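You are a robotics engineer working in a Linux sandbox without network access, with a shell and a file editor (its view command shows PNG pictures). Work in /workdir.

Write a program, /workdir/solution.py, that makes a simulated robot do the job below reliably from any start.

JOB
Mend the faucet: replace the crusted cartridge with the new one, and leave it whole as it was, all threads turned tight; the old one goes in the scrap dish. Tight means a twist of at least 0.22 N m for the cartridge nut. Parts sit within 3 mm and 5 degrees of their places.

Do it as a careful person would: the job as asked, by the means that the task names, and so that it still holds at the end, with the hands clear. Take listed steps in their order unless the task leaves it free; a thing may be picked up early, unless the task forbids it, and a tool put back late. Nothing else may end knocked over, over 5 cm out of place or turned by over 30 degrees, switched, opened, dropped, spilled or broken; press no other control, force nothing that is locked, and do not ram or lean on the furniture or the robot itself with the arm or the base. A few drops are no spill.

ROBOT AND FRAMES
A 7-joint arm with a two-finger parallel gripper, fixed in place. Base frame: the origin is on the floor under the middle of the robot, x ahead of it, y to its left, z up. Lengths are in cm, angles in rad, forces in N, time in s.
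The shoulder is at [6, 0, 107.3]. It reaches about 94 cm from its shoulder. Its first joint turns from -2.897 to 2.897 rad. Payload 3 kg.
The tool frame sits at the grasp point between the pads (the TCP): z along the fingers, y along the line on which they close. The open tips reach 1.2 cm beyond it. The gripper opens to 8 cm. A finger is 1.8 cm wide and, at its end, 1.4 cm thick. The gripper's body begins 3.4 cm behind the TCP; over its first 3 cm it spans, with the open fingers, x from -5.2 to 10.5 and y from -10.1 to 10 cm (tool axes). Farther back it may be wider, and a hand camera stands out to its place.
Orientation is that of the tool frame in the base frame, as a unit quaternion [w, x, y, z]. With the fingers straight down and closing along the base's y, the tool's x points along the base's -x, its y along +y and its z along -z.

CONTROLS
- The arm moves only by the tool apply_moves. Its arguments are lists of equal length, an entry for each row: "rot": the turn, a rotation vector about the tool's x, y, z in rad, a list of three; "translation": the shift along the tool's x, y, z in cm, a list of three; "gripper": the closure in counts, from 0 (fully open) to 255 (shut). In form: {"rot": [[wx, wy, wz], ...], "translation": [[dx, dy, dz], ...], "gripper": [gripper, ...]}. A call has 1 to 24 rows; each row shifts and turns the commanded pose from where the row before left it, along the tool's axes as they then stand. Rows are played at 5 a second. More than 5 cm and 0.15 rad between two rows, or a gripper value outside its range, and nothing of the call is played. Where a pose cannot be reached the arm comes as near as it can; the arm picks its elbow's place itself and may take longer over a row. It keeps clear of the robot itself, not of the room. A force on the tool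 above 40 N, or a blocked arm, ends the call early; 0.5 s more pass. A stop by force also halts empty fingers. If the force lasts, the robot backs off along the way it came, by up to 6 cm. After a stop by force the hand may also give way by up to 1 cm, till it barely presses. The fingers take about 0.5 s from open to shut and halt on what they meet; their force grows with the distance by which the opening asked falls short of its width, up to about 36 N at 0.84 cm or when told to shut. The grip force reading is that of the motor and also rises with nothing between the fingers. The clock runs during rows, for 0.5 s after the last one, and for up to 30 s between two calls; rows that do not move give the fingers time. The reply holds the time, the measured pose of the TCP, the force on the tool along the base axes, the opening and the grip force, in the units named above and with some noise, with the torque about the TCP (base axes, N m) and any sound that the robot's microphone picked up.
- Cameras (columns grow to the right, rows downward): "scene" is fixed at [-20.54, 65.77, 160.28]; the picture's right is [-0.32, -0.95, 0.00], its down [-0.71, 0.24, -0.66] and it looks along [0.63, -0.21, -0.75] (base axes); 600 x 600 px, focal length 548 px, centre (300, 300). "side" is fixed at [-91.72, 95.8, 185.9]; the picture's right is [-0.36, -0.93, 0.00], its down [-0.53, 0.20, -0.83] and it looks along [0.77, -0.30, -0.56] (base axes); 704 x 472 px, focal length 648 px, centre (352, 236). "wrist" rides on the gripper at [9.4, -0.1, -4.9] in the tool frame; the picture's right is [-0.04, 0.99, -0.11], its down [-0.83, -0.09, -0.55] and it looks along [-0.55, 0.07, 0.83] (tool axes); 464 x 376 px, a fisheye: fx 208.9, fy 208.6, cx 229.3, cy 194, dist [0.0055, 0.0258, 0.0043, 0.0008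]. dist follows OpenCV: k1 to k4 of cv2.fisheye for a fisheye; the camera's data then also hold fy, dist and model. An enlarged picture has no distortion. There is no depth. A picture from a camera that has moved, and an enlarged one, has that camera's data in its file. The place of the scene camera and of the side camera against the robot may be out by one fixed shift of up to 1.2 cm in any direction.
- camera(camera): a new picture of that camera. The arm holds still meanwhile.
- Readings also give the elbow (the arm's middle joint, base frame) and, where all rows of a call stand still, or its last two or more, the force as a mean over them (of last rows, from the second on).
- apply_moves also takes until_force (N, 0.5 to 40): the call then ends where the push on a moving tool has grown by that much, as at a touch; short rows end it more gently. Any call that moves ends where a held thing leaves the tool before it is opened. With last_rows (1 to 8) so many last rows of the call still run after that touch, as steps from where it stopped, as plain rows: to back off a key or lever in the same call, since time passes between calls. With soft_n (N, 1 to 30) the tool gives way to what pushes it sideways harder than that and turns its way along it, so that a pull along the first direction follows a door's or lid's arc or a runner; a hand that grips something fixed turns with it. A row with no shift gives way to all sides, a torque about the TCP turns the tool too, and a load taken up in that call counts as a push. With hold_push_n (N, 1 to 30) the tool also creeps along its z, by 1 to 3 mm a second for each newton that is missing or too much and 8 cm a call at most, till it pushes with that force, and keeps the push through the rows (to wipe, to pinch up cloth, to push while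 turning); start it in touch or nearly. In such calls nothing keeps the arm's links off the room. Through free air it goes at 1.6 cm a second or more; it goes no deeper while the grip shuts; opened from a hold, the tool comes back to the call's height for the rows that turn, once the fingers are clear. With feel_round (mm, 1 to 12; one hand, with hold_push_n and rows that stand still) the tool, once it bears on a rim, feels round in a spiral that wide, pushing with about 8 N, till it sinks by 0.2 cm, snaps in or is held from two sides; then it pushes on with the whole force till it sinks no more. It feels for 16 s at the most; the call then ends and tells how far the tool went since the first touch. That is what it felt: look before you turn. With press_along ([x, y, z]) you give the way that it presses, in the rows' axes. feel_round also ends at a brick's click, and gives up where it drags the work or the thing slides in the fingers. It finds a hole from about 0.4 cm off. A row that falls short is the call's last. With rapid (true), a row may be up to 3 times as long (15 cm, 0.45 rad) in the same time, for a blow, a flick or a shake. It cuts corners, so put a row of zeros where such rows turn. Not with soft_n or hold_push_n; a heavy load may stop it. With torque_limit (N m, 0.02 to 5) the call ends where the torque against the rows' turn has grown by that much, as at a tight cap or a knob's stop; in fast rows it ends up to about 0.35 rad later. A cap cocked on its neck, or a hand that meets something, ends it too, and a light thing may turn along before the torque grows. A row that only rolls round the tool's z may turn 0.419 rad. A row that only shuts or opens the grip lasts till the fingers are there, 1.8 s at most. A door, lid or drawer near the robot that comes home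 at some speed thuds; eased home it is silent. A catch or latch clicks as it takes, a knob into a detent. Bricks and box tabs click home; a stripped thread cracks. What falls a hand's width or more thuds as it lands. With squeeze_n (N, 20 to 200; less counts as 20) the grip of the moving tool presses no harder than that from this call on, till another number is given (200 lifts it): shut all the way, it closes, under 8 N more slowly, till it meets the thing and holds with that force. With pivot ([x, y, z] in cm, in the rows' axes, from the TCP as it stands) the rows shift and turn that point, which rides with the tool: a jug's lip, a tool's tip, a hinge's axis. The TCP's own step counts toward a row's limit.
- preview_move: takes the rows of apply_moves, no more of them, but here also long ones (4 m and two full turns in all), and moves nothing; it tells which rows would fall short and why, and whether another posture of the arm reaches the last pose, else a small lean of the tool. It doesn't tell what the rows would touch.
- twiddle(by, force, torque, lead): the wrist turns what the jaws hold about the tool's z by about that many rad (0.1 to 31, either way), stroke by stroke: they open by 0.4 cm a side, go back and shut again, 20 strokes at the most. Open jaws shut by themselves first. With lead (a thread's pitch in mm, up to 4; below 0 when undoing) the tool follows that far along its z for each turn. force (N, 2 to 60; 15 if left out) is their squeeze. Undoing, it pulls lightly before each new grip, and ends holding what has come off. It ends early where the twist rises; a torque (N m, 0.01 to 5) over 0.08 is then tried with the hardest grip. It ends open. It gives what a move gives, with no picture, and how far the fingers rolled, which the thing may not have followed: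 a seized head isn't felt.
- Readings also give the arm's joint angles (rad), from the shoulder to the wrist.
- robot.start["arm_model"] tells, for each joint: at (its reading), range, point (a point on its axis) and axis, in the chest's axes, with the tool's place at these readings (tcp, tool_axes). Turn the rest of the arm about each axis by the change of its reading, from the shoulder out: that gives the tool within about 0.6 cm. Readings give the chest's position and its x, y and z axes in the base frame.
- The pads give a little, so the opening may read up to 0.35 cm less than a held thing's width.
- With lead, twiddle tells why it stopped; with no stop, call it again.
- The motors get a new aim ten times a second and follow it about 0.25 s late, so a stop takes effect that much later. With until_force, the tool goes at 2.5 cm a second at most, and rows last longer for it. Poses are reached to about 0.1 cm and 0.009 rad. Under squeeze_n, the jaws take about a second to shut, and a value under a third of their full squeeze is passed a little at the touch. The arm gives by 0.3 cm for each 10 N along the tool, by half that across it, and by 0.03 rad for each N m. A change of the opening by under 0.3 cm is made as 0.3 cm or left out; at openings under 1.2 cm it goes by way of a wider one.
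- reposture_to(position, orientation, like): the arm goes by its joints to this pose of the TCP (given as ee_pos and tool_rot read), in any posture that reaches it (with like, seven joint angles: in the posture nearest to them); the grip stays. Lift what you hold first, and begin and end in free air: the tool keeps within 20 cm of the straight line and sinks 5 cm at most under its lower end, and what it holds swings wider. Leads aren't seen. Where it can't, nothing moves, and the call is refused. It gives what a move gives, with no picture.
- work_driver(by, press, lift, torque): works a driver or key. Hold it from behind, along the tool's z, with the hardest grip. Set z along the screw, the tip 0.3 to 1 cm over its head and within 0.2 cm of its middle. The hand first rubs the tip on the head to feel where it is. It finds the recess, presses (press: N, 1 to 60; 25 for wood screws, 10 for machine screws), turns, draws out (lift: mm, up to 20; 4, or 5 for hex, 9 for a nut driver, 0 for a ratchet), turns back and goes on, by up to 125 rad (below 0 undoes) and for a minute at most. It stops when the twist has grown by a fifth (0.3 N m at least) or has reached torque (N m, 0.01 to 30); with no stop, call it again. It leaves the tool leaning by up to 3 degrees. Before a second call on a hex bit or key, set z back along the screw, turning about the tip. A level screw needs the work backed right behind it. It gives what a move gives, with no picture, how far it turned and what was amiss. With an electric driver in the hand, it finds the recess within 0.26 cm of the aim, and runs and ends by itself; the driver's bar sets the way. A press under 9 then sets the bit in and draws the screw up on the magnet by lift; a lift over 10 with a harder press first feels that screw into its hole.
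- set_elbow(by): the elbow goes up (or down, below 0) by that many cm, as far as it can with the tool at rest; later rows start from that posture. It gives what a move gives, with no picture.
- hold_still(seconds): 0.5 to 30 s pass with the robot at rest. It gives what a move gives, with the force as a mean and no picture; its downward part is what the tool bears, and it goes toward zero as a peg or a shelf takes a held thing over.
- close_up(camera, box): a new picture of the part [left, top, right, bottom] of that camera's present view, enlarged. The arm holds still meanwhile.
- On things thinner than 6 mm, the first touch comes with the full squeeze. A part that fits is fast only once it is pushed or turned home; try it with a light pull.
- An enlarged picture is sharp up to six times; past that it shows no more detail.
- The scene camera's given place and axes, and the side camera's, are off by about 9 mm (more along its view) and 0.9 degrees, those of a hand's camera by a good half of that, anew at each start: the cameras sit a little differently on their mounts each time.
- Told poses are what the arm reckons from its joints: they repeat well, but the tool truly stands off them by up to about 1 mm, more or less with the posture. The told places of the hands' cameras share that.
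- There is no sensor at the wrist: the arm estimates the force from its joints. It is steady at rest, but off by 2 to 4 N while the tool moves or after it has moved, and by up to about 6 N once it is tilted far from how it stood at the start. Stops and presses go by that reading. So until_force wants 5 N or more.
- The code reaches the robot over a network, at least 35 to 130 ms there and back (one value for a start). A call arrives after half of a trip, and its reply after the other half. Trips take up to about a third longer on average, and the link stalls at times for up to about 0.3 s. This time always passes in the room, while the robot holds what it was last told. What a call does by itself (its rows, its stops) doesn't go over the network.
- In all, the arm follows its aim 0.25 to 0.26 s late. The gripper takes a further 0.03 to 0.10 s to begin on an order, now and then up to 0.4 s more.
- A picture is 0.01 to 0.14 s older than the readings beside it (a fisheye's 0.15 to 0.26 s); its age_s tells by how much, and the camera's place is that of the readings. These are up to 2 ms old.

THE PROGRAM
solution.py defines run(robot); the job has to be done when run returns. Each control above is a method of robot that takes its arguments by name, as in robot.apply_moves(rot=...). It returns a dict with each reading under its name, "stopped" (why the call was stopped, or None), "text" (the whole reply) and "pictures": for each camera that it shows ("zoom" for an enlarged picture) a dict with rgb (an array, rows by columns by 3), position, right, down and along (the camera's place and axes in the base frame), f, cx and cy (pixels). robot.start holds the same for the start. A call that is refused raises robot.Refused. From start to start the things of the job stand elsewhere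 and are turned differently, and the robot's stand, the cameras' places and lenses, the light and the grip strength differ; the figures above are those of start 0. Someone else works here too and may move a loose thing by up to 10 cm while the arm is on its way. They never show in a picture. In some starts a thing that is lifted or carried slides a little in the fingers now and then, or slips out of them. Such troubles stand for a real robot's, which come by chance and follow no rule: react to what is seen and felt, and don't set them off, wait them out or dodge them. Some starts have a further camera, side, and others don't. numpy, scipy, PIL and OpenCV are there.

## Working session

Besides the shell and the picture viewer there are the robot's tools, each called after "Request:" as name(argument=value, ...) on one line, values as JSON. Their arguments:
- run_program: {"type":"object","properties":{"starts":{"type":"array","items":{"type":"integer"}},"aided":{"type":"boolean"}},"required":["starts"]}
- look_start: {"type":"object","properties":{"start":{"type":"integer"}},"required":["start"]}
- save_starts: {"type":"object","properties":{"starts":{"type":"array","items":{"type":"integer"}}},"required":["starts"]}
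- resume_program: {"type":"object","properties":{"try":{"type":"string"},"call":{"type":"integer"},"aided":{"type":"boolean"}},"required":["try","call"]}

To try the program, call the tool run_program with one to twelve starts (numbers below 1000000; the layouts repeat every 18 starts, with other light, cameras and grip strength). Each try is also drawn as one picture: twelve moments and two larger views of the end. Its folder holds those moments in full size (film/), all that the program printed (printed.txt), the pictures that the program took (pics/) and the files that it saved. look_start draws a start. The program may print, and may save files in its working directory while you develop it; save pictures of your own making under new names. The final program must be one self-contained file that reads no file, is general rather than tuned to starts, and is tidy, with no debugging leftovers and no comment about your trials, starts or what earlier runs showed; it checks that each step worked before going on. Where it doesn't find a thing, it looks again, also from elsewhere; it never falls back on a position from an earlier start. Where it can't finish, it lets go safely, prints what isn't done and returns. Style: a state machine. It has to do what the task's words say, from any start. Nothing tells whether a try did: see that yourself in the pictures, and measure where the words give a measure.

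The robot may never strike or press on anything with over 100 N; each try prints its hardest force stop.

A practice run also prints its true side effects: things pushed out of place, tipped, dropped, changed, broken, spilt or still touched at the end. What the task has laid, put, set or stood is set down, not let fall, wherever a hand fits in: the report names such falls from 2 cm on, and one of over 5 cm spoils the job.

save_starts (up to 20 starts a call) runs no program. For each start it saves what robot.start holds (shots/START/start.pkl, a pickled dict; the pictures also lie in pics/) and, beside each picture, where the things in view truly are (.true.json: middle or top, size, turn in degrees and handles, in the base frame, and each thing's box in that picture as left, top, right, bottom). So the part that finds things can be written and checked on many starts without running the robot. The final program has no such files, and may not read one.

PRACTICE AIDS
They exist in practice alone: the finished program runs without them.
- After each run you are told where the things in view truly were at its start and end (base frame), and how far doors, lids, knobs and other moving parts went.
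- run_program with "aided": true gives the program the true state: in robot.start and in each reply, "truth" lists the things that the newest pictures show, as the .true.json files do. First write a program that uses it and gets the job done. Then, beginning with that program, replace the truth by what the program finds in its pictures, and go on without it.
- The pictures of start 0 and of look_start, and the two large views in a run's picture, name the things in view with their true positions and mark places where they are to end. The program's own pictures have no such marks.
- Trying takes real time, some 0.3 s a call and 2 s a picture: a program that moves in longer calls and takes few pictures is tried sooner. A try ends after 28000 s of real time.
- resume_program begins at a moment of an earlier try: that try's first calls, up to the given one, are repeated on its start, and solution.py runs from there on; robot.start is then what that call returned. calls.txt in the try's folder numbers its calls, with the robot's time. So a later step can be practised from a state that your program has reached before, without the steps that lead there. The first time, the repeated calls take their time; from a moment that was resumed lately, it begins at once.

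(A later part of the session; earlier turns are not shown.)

```bash
cd /workdir && cat src/e_arm.py src/f_bench.py
```

```text
# --------------------------------------------------------------------- arm

UPPER_ARM, FOREARM, WRIST_LINK, HAND_LENGTH = 32.66, 39.28, 8.8, 20.7
WIDEST_GAP = 8.0
DOWN = np.diag([-1.0, 1.0, -1.0, 1.0])


class Trouble(Exception):
    """A step didn't work."""


class Dropped(Trouble):
    """The part is no longer in the fingers."""


class Arm:
    """Moves, grips and pictures, with a simple model of what the arm can reach."""

    def __init__(self, robot):
        self.robot, self.reading = robot, robot.start
        self.aim = self.home = self.frame
        self.closure = 0
        self.holding = False
        self.sounds = ""
        model = robot.start["arm_model"]
        self.shoulder = np.add(robot.start["chest position"], model["point"][0])
        self.mid_roll, self.roll_span = np.mean(model["range"][6]), np.ptp(model["range"][6]) / 2
        self.mount = Mount()
        self.first_view = View(robot.start["pictures"]["wrist"], self.mount)
        self.camera = inverse(self.frame) @ self.first_view.told

    @property
    def frame(self):
        turn = Rotation.from_quat(np.roll(self.reading["tool_rot"], -1))
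        return pose(self.reading["ee_pos"], turn.as_rotvec())

    @property
    def gap(self):
        return round(self.reading["finger_gap"], 1)

    # Reach

    def link(self, place, axis):
        """The direction of the short link between the wrist and the hand."""
        forearm = unit((place - HAND_LENGTH * axis - self.shoulder) * [1, 1, 0]) - 0.25 * UP
        return unit(forearm - (forearm * axis).sum(-1, keepdims=True) * axis)

    def wrist(self, frames):
        place, axis = frames[..., :3, 3], frames[..., :3, 2]
        return place - HAND_LENGTH * axis - WRIST_LINK * self.link(place, axis)

    def roll(self, frames):
        """The last joint's angle, counted from the middle of its range."""
        link = self.link(frames[..., :3, 3], frames[..., :3, 2])
        x, y = ((link * frames[..., :3, i]).sum(-1) for i in (0, 1))
        return wrap(np.arctan2(y, -x) - self.mid_roll)

    def tool(self, place, roll, axis=-UP):
        x = -self.link(place, axis)
        frame = pose(place)
        frame[:3, :3] = np.column_stack([x, np.cross(axis, x), axis])
        return frame @ pose(turn=(roll + self.mid_roll) * UP)

    def slack(self, frames):
        """How much farther the arm could stretch."""
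        return UPPER_ARM + FOREARM - np.linalg.norm(self.wrist(frames) - self.shoulder, axis=-1)

    def reaches(self, frames, spare=0.3):
        return ((self.slack(frames) > spare)
                & (flat_distance(self.wrist(frames), self.shoulder) > 24)
                & (np.abs(self.roll(frames)) < self.roll_span - 0.22))

    def elbow(self, frame):
        """Where the elbow is when it stands highest, as this model of the arm assumes."""
        wrist = self.wrist(frame)
        span = min(np.linalg.norm(self.shoulder - wrist), UPPER_ARM + FOREARM - 0.01)
        back = unit(self.shoulder - wrist)
        bend = math.acos((FOREARM ** 2 + span ** 2 - UPPER_ARM ** 2) / (2 * FOREARM * span))
        way = back * math.cos(bend) + unit(UP - back[2] * back) * math.sin(bend)
        return wrist + FOREARM * way

    def forearm(self, frame):
        """The room that the wrist and the forearm take up."""
        wrist = self.wrist(frame)
        way = unit(self.elbow(frame) - wrist)
        return Shape(1.0).rod(6.0, wrist - 3 * way, wrist + 25 * way, marked=False)

    def path(self, start, goal, step=3.0, turn=0.13):
        """Poses along a straight line, rolling the way that keeps the last joint in range."""
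        shift, swing = goal[:3, 3] - start[:3, 3], turn_between(start[:3, 2], goal[:3, 2])
        joint = self.reading["joint angles"][6] - self.mid_roll
        roll = joint + wrap(self.roll(start) - joint)
        rolled = self.roll(goal) - roll

        def poses(count):
            return np.array([self.tool(start[:3, 3] + t * shift, roll + t * rolled,
                                       pose(turn=t * swing)[:3, :3] @ start[:3, 2])
                             for t in np.linspace(0, 1, count + 1)])

        trial = poses(16)
        steps = inverse(trial[:-1]) @ trial[1:]
        turning = len(steps) * Rotation.from_matrix(steps[:, :3, :3]).magnitude().max()
        return poses(math.ceil(max(1, np.linalg.norm(shift) / step, turning / turn)))[1:]

    # Motion

    def call(self, control, **arguments):
        self.reading = getattr(self.robot, control)(**arguments)
        self.sounds += str(self.reading.get("heard") or "")
        return self.reading["stopped"] or ""

    def play(self, frames, **options):
        """Run through these poses; returns why the arm stopped early, if it did."""
        for start in range(0, len(frames), 24):
            poses = np.array([self.aim, *frames[start:start + 24]])
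            steps = inverse(poses[:-1]) @ poses[1:]
            stop = self.call("apply_moves", translation=steps[:, :3, 3].tolist(),
                             rot=Rotation.from_matrix(steps[:, :3, :3]).as_rotvec().tolist(),
                             gripper=[self.closure] * len(steps), **options)
            self.aim = self.frame
            if self.holding and (self.gap < 0.3 or "left the tool" in stop):
                self.holding = False
                raise Dropped("it slipped out of the fingers")
            if stop or "hold_push_n" in options:
                return stop
            error = np.abs(self.aim - poses[-1])
            if error[:3, 3].max() > 2 or error[:3, :3].max() > 0.12:
                raise Trouble("the arm fell short")
            self.aim = poses[-1]
        return ""

    def feel(self, goal, step, force):
        """Move until the tool meets this much resistance; returns whether it did."""
        return bool(self.play(self.path(self.aim, goal, step), until_force=force))

    def move(self, goal, step=3.0, **options):
        """Move through what should be free air."""
        if not np.allclose(self.aim, goal, atol=0.002):
            stop = self.play(self.path(self.aim, goal, step), **options)
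            if stop:
                raise Trouble(f"the arm was stopped: {stop}")

    def settle(self, goal, tolerance=0.04):
        """Take out what is left of the error between the measured pose and the goal."""
        for _ in range(3):
            self.aim = self.frame
            error = np.abs(self.aim - goal)
            if error[:3, 3].max() <= tolerance and error[:3, :3].max() <= tolerance / 8:
                break
            self.move(goal, 0.5)

    def raise_elbow(self):
        """Bring the elbow back up if it has sagged to one side."""
        across = unit(np.cross(UP, self.wrist(self.frame) - self.shoulder))
        if abs((self.reading["elbow"] - self.shoulder) @ across) > 6:
            self.call("set_elbow", by=20)

    def shut(self, force):
        self.closure = 255
        self.play([self.aim] * 3, squeeze_n=force)

    def open(self, gap=WIDEST_GAP):
        self.holding = False
        gap = min(gap, WIDEST_GAP)
        self.closure = round(255 * (1 - gap / WIDEST_GAP))
        if abs(self.gap - gap) > 0.3:
            self.play([self.aim] * 2)

    def twiddle(self, **arguments):
        stop = self.call("twiddle", **arguments)
        self.aim = self.frame
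        self.holding = "still held" in stop
        self.closure = 255 if self.holding else max(0, round(255 * (1 - self.gap / WIDEST_GAP)))
        return stop

    # Pictures

    def hand(self, frame):
        return [Thing("palm", PALM, frame), Thing("fingers", fingers(self.gap), frame)]

    def foreseen(self, frame):
        """The hand camera as it would stand with the tool in this pose."""
        view = copy.copy(self.first_view)
        view.told, view.blockers = frame @ self.camera, self.hand(frame)
        return view

    def wide_view(self):
        self.call("hold_still", seconds=0.5)
        picture = self.robot.camera(camera="wrist")["pictures"]["wrist"]
        return View(picture, self.mount, self.hand(self.frame))

    def close_view(self, points, margin=15):
        """A picture enlarged round these points."""
        self.call("hold_still", seconds=0.5)
        view = self.foreseen(self.frame)
        pixels = view.project(points)
        half = min(np.ptp(pixels, axis=0).max() / 2 + margin, 0.36 * view.size.min())
        middle = np.clip((pixels.min(0) + pixels.max(0)) / 2, half, view.size - half)
        box = [int(v) for v in (*(middle - half), *(middle + half))]
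        picture = self.robot.close_up(camera="wrist", box=box)["pictures"]["zoom"]
        return View(picture, self.mount, self.hand(self.frame))


# ------------------------------------------------- the bench, and planning

MAX_LEAN = 0.98


class Part(Thing):
    """A part of the faucet, wherever it is at present."""

    def __init__(self, name, kind, faucet, size):
        super().__init__(name, kind.shape.scaled(size), raised(faucet, kind.seat * size))
        self.kind, self.size, self.seat = kind, size, self.frame

    @property
    def centre(self):
        """The middle of its main body, in its own frame."""
        return self.shape.solids[0].frame[:3, 3]

    @property
    def middle(self):
        return placed(self.frame, self.centre[None])[0]

    @property
    def over_seat(self):
        return self.place[2] - self.seat[2, 3]

    @property
    def on_axis(self):
        """Whether it stands upright in its seat or in the way down to it."""
        return bool(flat_distance(self.place, self.seat[:3, 3]) < 0.2 and tilt(self.frame) < 0.07
                    and -0.5 < self.over_seat < self.kind.entry + 0.5)


class Bench:
    """Where everything is, and where the hand has room."""

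    def __init__(self, arm, faucet, size):
        self.arm = arm
        self.dish, self.leaflet = Thing("scrap dish", DISH), Thing("leaflet", LEAFLET)
        self.set_faucet(faucet, size)
        line = np.arange(-60.0, 61.0)
        self.cells = np.dstack(np.meshgrid(line, line, [0.0], indexing="ij")) + faucet[:3, 3]
        self.inland = np.zeros(self.cells.shape[:2])
        self.shunned = []       # spots where a part couldn't be set down

    def set_faucet(self, faucet, size):
        self.height, self.size = faucet[2, 3], size
        self.body = Thing("faucet body", BODY.scaled(size), faucet)
        self.lever = Part("lever", LEVER_KIND, faucet, size)
        self.shroud = Part("shroud", SHROUD_KIND, faucet, size)
        self.nut = Part("cartridge nut", NUT_KIND, faucet, size)
        self.old = Part("crusted cartridge", CARTRIDGE_KIND, faucet, size)
        self.new = Part("new cartridge", CARTRIDGE_KIND, faucet, size)
        self.new.frame = None

    def things(self, but=None):
        every = (self.body, self.lever, self.shroud, self.nut, self.old, self.new,
                 self.dish, self.leaflet)
        return [t for t in every if t is not but and t.frame is not None]

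    def below(self, place):
        return np.array([place[0], place[1], self.height])

    def map_top(self, views):
        """Note, for each cell of the bench top, how far it is from the bench's edge."""
        cells = self.cells.reshape(-1, 3)
        votes = np.zeros(len(cells))
        for view in views:
            bare, inside = view.sample(view.colours["bench"], cells)
            votes += np.where(bare, 1, -1) * inside * view.open_to(cells, self.things(), 0.5)
        top = (votes > 0).reshape(self.inland.shape)
        labels, _ = ndimage.label(ndimage.binary_opening(top, iterations=2))
        largest = np.argwhere(labels == np.bincount(labels[labels > 0]).argmax())
        outline = cv2.convexHull(largest[:, ::-1].astype(np.int32))
        top = cv2.fillConvexPoly(np.zeros(top.shape, np.uint8), outline, 1)
        self.inland = ndimage.distance_transform_edt(top)

    def from_edge(self, points):
        index = (points - self.cells[0, 0])[:, :2]
        return ndimage.map_coordinates(self.inland, index.T, order=1)

    def strays(self, views, colour):
        """The places where these pictures show something on the bench that isn't known."""
        cells = self.cells.reshape(-1, 3) + 2 * UP
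        odd, seen = np.zeros(len(cells)), np.zeros(len(cells))
        for view in views:
            behind = cells + (cells - view.eye) * 2 / (view.eye[2] - cells[:, 2:])
            shows, usable = view.sample(view.colours[colour], cells)
            if colour == "blue":
                usable &= view.open_to(cells, self.things(), 0.2)
            else:
                usable &= view.open_to(behind, self.things(), 1.0) & (self.from_edge(behind) > 2)
            odd, seen = odd + (shows & usable), seen + usable
        share = (odd / (seen + 0.5)).reshape(self.inland.shape) * (self.inland > 0)
        share = ndimage.gaussian_filter(share, 1.2)
        peaks = (share == ndimage.maximum_filter(share, 7)) & (share > 0.15)
        return list(cells[peaks.ravel()][np.argsort(-share[peaks])[:3]])

    # Clearance

    def room(self, shape, frames, but=None, with_top=True):
        """How near this shape, in any of these frames, comes to the things or the bench top."""
        points = placed(frames, shape.skin).reshape(-1, 3)
        least = points[:, 2].min() - self.height if with_top else np.inf
        for thing in self.things(but):
            near = thing.distance(points).min()
            if near < least + 2:
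                theirs = placed(inverse(frames), thing.skin).reshape(-1, 3)
                least = min(least, near, shape.distance(theirs).min())
        return least

    def arm_room(self, frame, but=None, with_top=True):
        return min(self.room(HAND, frame, but, with_top),
                   self.room(self.arm.forearm(frame), pose(), but) - 0.5)

    def way_room(self, start, goal, load, but):
        """The least room on a straight way, for the arm and what it has at its fingers."""
        frames = np.array([start, *self.arm.path(start, goal, 2.5, 0.2)])
        return min(self.room(load, frames, but), self.room(HAND, frames, but),
                   *(self.arm_room(frame, but) for frame in frames[::3]))

    # Choices

    def lookouts(self, target, height, count):
        """Poses from which the hand camera sees this place, from well-spread sides."""
        points = target + np.vstack([np.eye(3), -np.eye(3)[:2]]) * 1.5
        options = []
        for lift in (0, 5, 10, 18):
            for place in disc(target + (height + lift) * UP, 18, 6):
                for roll in np.linspace(-2.4, 2.4, 9):
                    frame = self.arm.tool(place, roll)
                    view = self.arm.foreseen(frame)
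                    sight = unit(target - view.eye)
                    aside = math.acos(min(sight @ view.frame[:3, 2], 1))
                    if aside < 0.55 and self.arm.reaches(frame, spare=2):
                        cost = aside + 0.03 * lift + 0.02 * flat_distance(place, target)
                        options.append([cost + 0.05 * abs(roll), frame, view, sight])
        chosen = []
        while options and len(chosen) < count:
            options.sort(key=first)
            _, frame, view, sight = options.pop(0)
            if (view.open_to(points, self.things(), -0.5).mean() > 0.3
                    and min(self.arm_room(frame), self.room(fingers(WIDEST_GAP), frame)) > 3):
                chosen.append(frame)
                for option in options:
                    option[0] += 2 * max(0.0, 1 - np.linalg.norm(option[3] - sight))
        return sorted(chosen, key=self.arm.roll, reverse=bool(self.arm.roll(self.arm.aim) > 0))

    def choose_grasp(self, part, for_seat, tried=()):
        """The best reachable and clear grasp: the tool's pose on the part, and the width."""
        options = []
        for hold in part.kind.holds:
            turns, leans = (np.radians(v).ravel()
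                            for v in np.meshgrid(hold.turns, np.arange(-175, 180, 5)))
            grasps = (pose(hold.height * part.size * UP, np.outer(turns, UP)) @ DOWN
                      @ pose(turn=np.outer(leans, [0, 1, 0])))
            tools = part.frame @ grasps
            slant = np.arccos(np.clip(-tools[:, 2, 2], -1, 1))
            left_over = np.abs(leans - np.clip(leans, -0.4, MAX_LEAN))
            cost = (hold.cost + 3 * np.abs(leans) + 8 * left_over + slant
                    + 3 * np.abs(tools[:, 2, 1]) + 0.3 * np.abs(self.arm.roll(tools) - 0.5)
                    + 2 * np.maximum(0, 2 - self.arm.slack(tools)))
            if for_seat and not part.kind.is_round:
                cost += 4 * ~self.arm.reaches(part.seat @ grasps)
            for other in tried:
                cost += 1.5 * (np.abs(tools - other)[:, :3, :3].max((1, 2)) < 0.3)
            usable = np.flatnonzero((slant < MAX_LEAN) & self.arm.reaches(tools)
                                    & ((leans == 0) | (not part.on_axis)))
            options += [(cost[i], grasps[i], hold.width * part.size) for i in usable]
        best = (np.inf, None, None)
        for cost, grasp, width in sorted(options, key=first):
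            if cost >= best[0]:
                break
            tool = part.frame @ grasp
            way_in = np.array([raised(tool, h) for h in (0, 2, 4, 6)])
            tips = self.room(fingers(open_for(width)), way_in, but=part)
            own = part.distance(placed(way_in, fingers(open_for(width)).skin).reshape(-1, 3)).min()
            if min(tips, own) > 0.1 and self.arm_room(tool) > 0.1:
                crowding = max(0.0, 2 - self.arm_room(tool, but=part))
                best = min(best, (cost + crowding, grasp, width), key=first)
        if best[1] is None:
            raise Trouble("there is no room to grasp it")
        return best[1:]

    def set_down_pose(self, part, in_hand):
        """The tool's pose that stands the held part on the origin, as upright as it can."""
        swing = turn_between(in_hand[:3, 2], -UP)
        load = np.vstack([placed(in_hand, part.shape.skin), fingers(self.arm.gap).skin])
        for lean in np.linspace(min(np.linalg.norm(swing), MAX_LEAN), 0, 20):
            tool = DOWN @ pose(turn=lean * unit(swing))
            middle = placed(tool @ in_hand, part.centre[None])[0]
            tool[:3, 3] = -middle[0], -middle[1], -placed(tool, load)[:, 2].min()
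            if placed(tool, HAND.skin)[:, 2].min() > 0.6:
                break
        return tool

    def choose_set_down(self, part, in_hand, spots, berth):
        """A reachable pose that stands the part on one of these spots, best ones first."""
        turned = headings(18) @ self.set_down_pose(part, in_hand)
        best = (np.inf, None)
        for rank, spot in enumerate(spots):
            tools = pose(spot) @ turned
            tools = tools[self.arm.reaches(tools, spare=1)]
            costs = 0.02 * rank + 0.3 * np.abs(self.arm.roll(tools))
            for cost, tool in sorted(zip(costs, tools), key=first):
                if cost >= best[0]:
                    break
                spare = self.arm_room(tool, but=part, with_top=False)
                if spare > 0.5:
                    frame = tool @ in_hand
                    clear = min(self.room(part.shape, frame, but=part, with_top=False),
                                self.from_edge(placed(frame, part.shape.skin)).min())
                    cost += max(0.0, 3 - spare) + max(0.0, berth - clear)
                    best = min(best, (cost, tool), key=first)
        if best[1] is None:
            raise Trouble("there is no room to set it down")
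        return best[1]

    def free_spots(self, part):
        """Places to park a part: handy, and away from the edge and from everything else."""
        spots = disc(self.body.place, 40, 2.5)
        apart = np.min([t.distance(spots + h * UP) for t in self.things(but=part) for h in (1, 6)]
                       + [flat_distance(spots, place) - 3 for place in self.shunned], axis=0)
        from_edge, reach = self.from_edge(spots), flat_distance(spots, self.arm.shoulder)
        cost = (0.1 * flat_distance(spots, self.body.place) + np.maximum(0, 11 - apart)
                + np.maximum(0, 12 - from_edge) + np.maximum(0, np.abs(reach - 58) - 12))
        usable = (apart > 5) & (from_edge > 5) & (reach < 76)
        return spots[usable][np.argsort(cost[usable])[:30]]


def open_for(width):
    return round(min(width + 2.4, WIDEST_GAP), 1)
```

```bash
cd /workdir && cat src/a_geometry.py src/b_shapes.py
```

```text
import copy
import math
from dataclasses import dataclass
from enum import Enum, auto
from functools import cached_property, lru_cache
from itertools import chain
from operator import itemgetter

import cv2
import numpy as np
from scipy import ndimage
from scipy.optimize import least_squares
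from scipy.spatial.transform import Rotation

# ---------------------------------------------------------------- geometry
# Lengths are in cm and angles in rad. A pose is a 4 x 4 matrix, or a stack of them.

UP = np.array([0.0, 0.0, 1.0])
first = itemgetter(0)


def unit(v):
    return v / (np.linalg.norm(v, axis=-1, keepdims=True) + 1e-12)


def wrap(angle):
    return (angle + math.pi) % (2 * math.pi) - math.pi


def pose(place=(0, 0, 0), turn=(0, 0, 0)):
    """The pose (or poses) with this place and this rotation vector."""
    place, turn = np.broadcast_arrays(np.asarray(place, float), np.asarray(turn, float))
    out = np.zeros(place.shape[:-1] + (4, 4))
    axes = Rotation.from_rotvec(turn.reshape(-1, 3).copy()).as_matrix()
    out[..., :3, :3] = axes.reshape(place.shape[:-1] + (3, 3))
    out[..., :3, 3] = place
    out[..., 3, 3] = 1
    return out


def inverse(frame):
    return np.linalg.inv(frame)


def placed(frame, points):
    """Points given in a frame, as seen from outside that frame."""
    return points @ np.swapaxes(frame[..., :3, :3], -1, -2) + frame[..., None, :3, 3]


def raised(frame, height):
    return pose(height * UP) @ frame


def turn_between(a, b):
    """The shortest rotation vector that takes direction a to direction b."""
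    axis = np.cross(a, b)
    return unit(axis) * math.atan2(np.linalg.norm(axis), np.dot(a, b))


def heading(frame):
    return math.atan2(frame[1, 0], frame[0, 0])


def tilt(frame):
    return math.acos(np.clip(frame[2, 2], -1, 1))


def level(angle):
    return np.array([math.cos(angle), math.sin(angle), 0.0])


def flat_distance(a, b):
    return np.linalg.norm(np.asarray(a)[..., :2] - np.asarray(b)[..., :2], axis=-1)


def disc(middle, radius, step):
    """A level grid of points round a middle."""
    line = np.arange(-round(radius / step), round(radius / step) + 1) * step
    x, y = (v.ravel() for v in np.meshgrid(line, line))
    keep = np.hypot(x, y) <= radius + 1e-6
    return np.c_[x[keep], y[keep], np.zeros(keep.sum())] + middle


class Solid:
    """A box, or a cylinder along its own z, given by its frame and half sizes."""

    def __init__(self, frame, half, is_round, rounding=0.0):
        self.frame, self.half = frame, np.asarray(half, float)
        self.is_round, self.rounding = is_round, rounding
        self.inward = inverse(frame)

    def distance(self, points):
        p = np.abs(placed(self.inward, points))
        if self.is_round:
            over = np.stack([np.hypot(p[..., 0], p[..., 1]), p[..., 2]], -1) - self.half[1:]
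        else:
            over = p - self.half
        return np.linalg.norm(np.maximum(over, 0), axis=-1) + np.minimum(over.max(-1), 0)

    def hides(self, points, eye, margin):
        """Which lines from the points to the eye pass through the solid, grown by margin."""
        half = self.half + margin - 0.35 * self.rounding
        p = placed(self.inward, points)
        d = placed(self.inward, eye[None]) - p + 1e-9
        ends = np.stack([(-half - p) / d, (half - p) / d])
        enter, leave = ends.min(0), ends.max(0)
        if self.is_round:
            a = (d[:, :2] ** 2).sum(1)
            b = (p[:, :2] * d[:, :2]).sum(1)
            root = np.sqrt(np.maximum(b * b - a * ((p[:, :2] ** 2).sum(1) - half[0] ** 2), 0))
            enter[:, :2] = ((-b - root) / a)[:, None]
            leave[:, :2] = ((-b + root) / a)[:, None]
        return np.maximum(enter.max(1), 0) < np.minimum(leave.min(1), 1)


class Shape:
    """A thing as a set of solids, with marks along the edges that a camera may see.

    A mark holds its point, the edge's direction, the normals of the two faces that meet
    there (zero along the flank of a cylinder) and the radius to which the edge is rounded.
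    """

    def __init__(self, spacing, chrome=False):
        self.spacing, self.chrome = spacing, chrome
        self.solids = []
        self.marks = np.zeros((0, 13))

    def _mark(self, frame, points, along, face_a, face_b, rounding):
        vectors = [np.broadcast_to(v, points.shape) @ frame[:3, :3].T
                   for v in (along, face_a, face_b)]
        rows = np.hstack([placed(frame, points), *vectors, np.full((len(points), 1), rounding)])
        self.marks = np.vstack([self.marks, rows])

    def _spread(self, length):
        count = max(1, round(length / self.spacing))
        return (np.arange(count) + 0.5) / count - 0.5

    def rim(self, radius, z, facing=1, outward=1, rounding=0.0):
        angles = 2 * math.pi * self._spread(2 * math.pi * radius)
        radial = np.c_[np.cos(angles), np.sin(angles), 0 * angles]
        points = radial * (radius - rounding) + UP * (z - facing * rounding)
        self._mark(pose(), points, np.cross(UP, radial), facing * UP, outward * radial, rounding)
        return self

    def rod(self, radius, start, end, rounding=0.0, marked=True):
        start, end = np.asarray(start, float), np.asarray(end, float)
        length = np.linalg.norm(end - start)
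        frame = pose((start + end) / 2, turn_between(UP, end - start))
        self.solids.append(Solid(frame, (radius, radius, length / 2), True, rounding))
        for side in (UP, -UP) if marked else ():
            points = np.outer(self._spread(length) * (length - 2 * rounding), UP)
            self._mark(frame, points, side, 0.0, 0.0, radius)
        return self

    def drum(self, radius, foot, top, rounding=0.0):
        self.rod(radius, foot * UP, top * UP, rounding)
        return self.rim(radius, top, rounding=rounding).rim(radius, foot, facing=-1)

    def block(self, middle, size, turn=(0, 0, 0), rounding=0.0, marked=True):
        frame, half, axes = pose(middle, turn), np.asarray(size) / 2, np.eye(3)
        self.solids.append(Solid(frame, half, False, rounding))
        core = half - rounding
        for i, j, k in ((0, 1, 2), (1, 2, 0), (2, 0, 1)) if marked else ():
            for a in (axes[j], -axes[j]):
                for b in (axes[k], -axes[k]):
                    points = (np.outer(2 * self._spread(size[i]), axes[i]) + a + b) * core
                    self._mark(frame, points, axes[i], a, b, rounding)
        return self

    def add(self, other, frame=None, scale=1.0):
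        """Take in another shape, scaled and then placed."""
        frame = pose() if frame is None else frame
        for s in other.solids:
            own = s.frame.copy()
            own[:3, 3] *= scale
            self.solids.append(Solid(frame @ own, s.half * scale, s.is_round, s.rounding * scale))
        m = other.marks
        self._mark(frame, m[:, :3] * scale, m[:, 3:6], m[:, 6:9], m[:, 9:12], m[:, 12:] * scale)
        return self

    def scaled(self, scale):
        return Shape(self.spacing, self.chrome).add(self, scale=scale)

    def distance(self, points):
        return np.min([s.distance(points) for s in self.solids], axis=0)

    def hides(self, points, eye, margin=-0.04):
        return np.any([s.hides(points, eye, margin) for s in self.solids], axis=0)

    @cached_property
    def skin(self):
        """Points spread over the solids' surfaces."""
        out = []
        for s in self.solids:
            lines = [np.linspace(-h, h, 2 + int(h)) for h in s.half]
            if s.is_round:
                ring = [s.half[0] * level(a) for a in np.arange(12) * math.pi / 6]
                points = np.array([p + z * UP for p in ring for z in lines[2]])
            else:
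                points = np.stack(np.meshgrid(*lines), -1).reshape(-1, 3)
                points = points[(np.abs(points) > s.half - 1e-6).any(1)]
            out.append(placed(s.frame, points))
        return np.vstack(out)

    def outline(self, eyes, every=1):
        """For each eye: the edge points, their directions, normals and weights (0 if unseen)."""
        marks = self.marks[::every]
        point, along, face_a, face_b = (marks[:, i:i + 3] for i in (0, 3, 6, 9))
        rounding = marks[:, 12]
        sight = eyes[..., None, :] - point
        across = sight - (sight * along).sum(-1, keepdims=True) * along
        reach = np.linalg.norm(across, axis=-1) + 1e-9
        across /= reach[..., None]
        side = np.cross(along, across)
        side *= np.where((side * (face_a + face_b)).sum(-1, keepdims=True) < -1e-9, -1, 1)
        near = np.minimum(rounding / reach, 1)[..., None]
        edge = point + rounding[:, None] * (near * across + np.sqrt(1 - near ** 2) * side)
        a, b = (sight * face_a).sum(-1) > 0, (sight * face_b).sum(-1) > 0
        seen = np.where(face_a.any(1), np.where(rounding > 0, a ^ b, a | b), reach > rounding)
        outward = np.where(rounding[:, None] > 0, side, face_a + face_b)
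        return edge, along, outward, seen * reach / np.linalg.norm(sight, axis=-1)


@dataclass(eq=False)
class Thing:
    name: str
    shape: Shape
    frame: np.ndarray = None

    @property
    def place(self):
        return self.frame[:3, 3]

    @property
    def skin(self):
        return placed(self.frame, self.shape.skin)

    def distance(self, points):
        return self.shape.distance(placed(inverse(self.frame), points))

    def hides(self, points, eye, margin):
        inward = inverse(self.frame)
        return self.shape.hides(placed(inward, points), placed(inward, eye[None])[0], margin)


# ------------------------------------------------------------------ shapes
# Each shape stands on its origin. The spout and the lever point along x, and a cartridge's
# key along -y. The faucet and its parts share one size factor, which is measured.

USUAL_SIZE = 0.97
BOARD_TOP = 0.78
DISH_FLOOR = 0.4
LEAFLET_LEAN = 1.09

BASE = (Shape(0.4)
        .block((0, 0, BOARD_TOP / 2), (12, 10, BOARD_TOP))
        .block((7.06, 0, 0.1), (2.1, 2.25, 0.2)).block((-7.06, 0, 0.1), (2.1, 2.25, 0.2))
        .rod(3.05, BOARD_TOP * UP, 1.32 * UP, marked=False).rim(3.05, 1.32)
        .rod(2.56, 1.4 * UP, 5.3 * UP).rod(2.845, 5.7 * UP, 6.6 * UP)
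        .rod(0.95, (2.6, 0, 3.8), (9, 0, 5.45)).rod(0.87, (9, 0, 5.45), (16, 0, 7.3))
        .rod(0.9, (17.4, 0, 4.4), (17.2, 0, 7.7), marked=False))
BODY = Shape(0.4).add(BASE).rim(2.845, 6.6).drum(2.04, 6.6, 8.06)
CARTRIDGE = (Shape(0.25).drum(1.735, 0, 3.78).rod(1.14, 3.78 * UP, 4.63 * UP).rim(1.14, 4.63)
             .block((0, 0, 5.74), (0.89, 0.89, 2.06), rounding=0.07)
             .block((0, -1.85, 2.49), (0.58, 0.42, 1.8), rounding=0.07))
NUT = Shape(0.3).drum(2.465, 0, 2.39).rim(1.22, 2.39, outward=-1).rim(2.1, 0, -1, -1)
SHROUD = (Shape(0.3, chrome=True).drum(2.845, 0, 3.58)
          .rim(1.33, 3.58, outward=-1).rim(2.65, 0, -1, -1))
LEVER = (Shape(0.3, chrome=True).drum(2.1, 0, 2.78, 0.37)
         .block((5.5, 0, 2.27), (7.9, 1.52, 0.46), rounding=0.15))
LEVER_DROOP = 0.14      # how far the lever's arm slopes down when it lies on its side
DISH = (Shape(0.5).block((0, 0, DISH_FLOOR / 2), (11, 8.4, DISH_FLOOR), marked=False)
        .block((0, 4.62, 1.37), (11, 0.25, 2.74)).block((0, -4.62, 1.37), (11, 0.25, 2.74))
        .block((6.0, 0, 1.37), (0.25, 8.2, 2.74)).block((-6.0, 0, 1.37), (0.25, 8.2, 2.74)))
LEAFLET_FACE = pose(turn=(LEAFLET_LEAN, 0, 0)) @ pose((0, 14.8, 0))
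LEAFLET = (Shape(1.0).add(Shape(1.0).block((0, 0, 0), (41.2, 29.6, 0.2)), LEAFLET_FACE)
           .block((0, 9.6, 0.1), (41.2, 19, 0.2), marked=False))


@dataclass(frozen=True)
class Hold:
    """Where a part can be pinched: how high, how wide, and at which turns about its axis."""
    height: float
    width: float
    turns: tuple = tuple(range(0, 360, 10))
    cost: float = 0.0


@dataclass(frozen=True)
class Kind:
    shape: Shape
    seat: float         # height of its foot over the bench when it is fitted
    entry: float        # how far over that it begins to fit closely
    rest: float         # how far over that it may stand until it is pushed or turned home
    is_round: bool
    holds: tuple


CARTRIDGE_KIND = Kind(CARTRIDGE, 5.61, 2.45, 0.3, False, (
    Hold(6.15, 0.89, (0, 90, 180, 270)),
    Hold(2.7, 3.47, (*range(40, 141, 10), *range(220, 321, 10)), cost=2),
    Hold(6.2, 1.1, cost=6)))
NUT_KIND = Kind(NUT, 7.32, 1.0, 0.6, True, (Hold(2.05, 5.05), Hold(1.2, 5.05, cost=2)))
SHROUD_KIND = Kind(SHROUD, 6.61, 3.1, 0.5, True, (Hold(2.8, 5.69), Hold(1.6, 5.69, cost=2)))
LEVER_KIND = Kind(LEVER, 10.48, 1.9, 0.6, False, (
    Hold(1.65, 4.2, (0, 180)),
    Hold(1.65, 4.2, cost=1),
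    Hold(0.7, 4.2, cost=5)))
FAUCET = (Shape(0.4).add(BASE).add(SHROUD, pose(SHROUD_KIND.seat * UP))
          .add(LEVER, pose(LEVER_KIND.seat * UP)))

# The hand, in the tool frame: palm, connector, camera with its stalk, and wrist.
PALM = Shape(1.0).block((0, 0, -4.9), (4.4, 20.2, 3.0)).block((0, 0, -8.4), (6.2, 20.2, 4.0))
HAND = (Shape(1.0).add(PALM).block((-4.0, 0, -8.7), (2.4, 9.0, 5.4))
        .block((10.3, 0, -6.3), (2.8, 3.0, 2.8), (0, -0.58, 0))
        .rod(0.7, (10.3, 0, -7.0), (3.0, 0, -11.5)).rod(5.5, -30 * UP, -11 * UP))


@lru_cache(maxsize=None)
def fingers(gap):
    shape = Shape(1.0)
    for side in (1, -1):
        shape.block((0, side * (gap / 2 + 0.7), 0.15), (1.8, 1.4, 2.1))
        shape.block((0, side * (gap / 2 + 1.7), -2.1), (2.0, 2.0, 2.6))
    return shape
```

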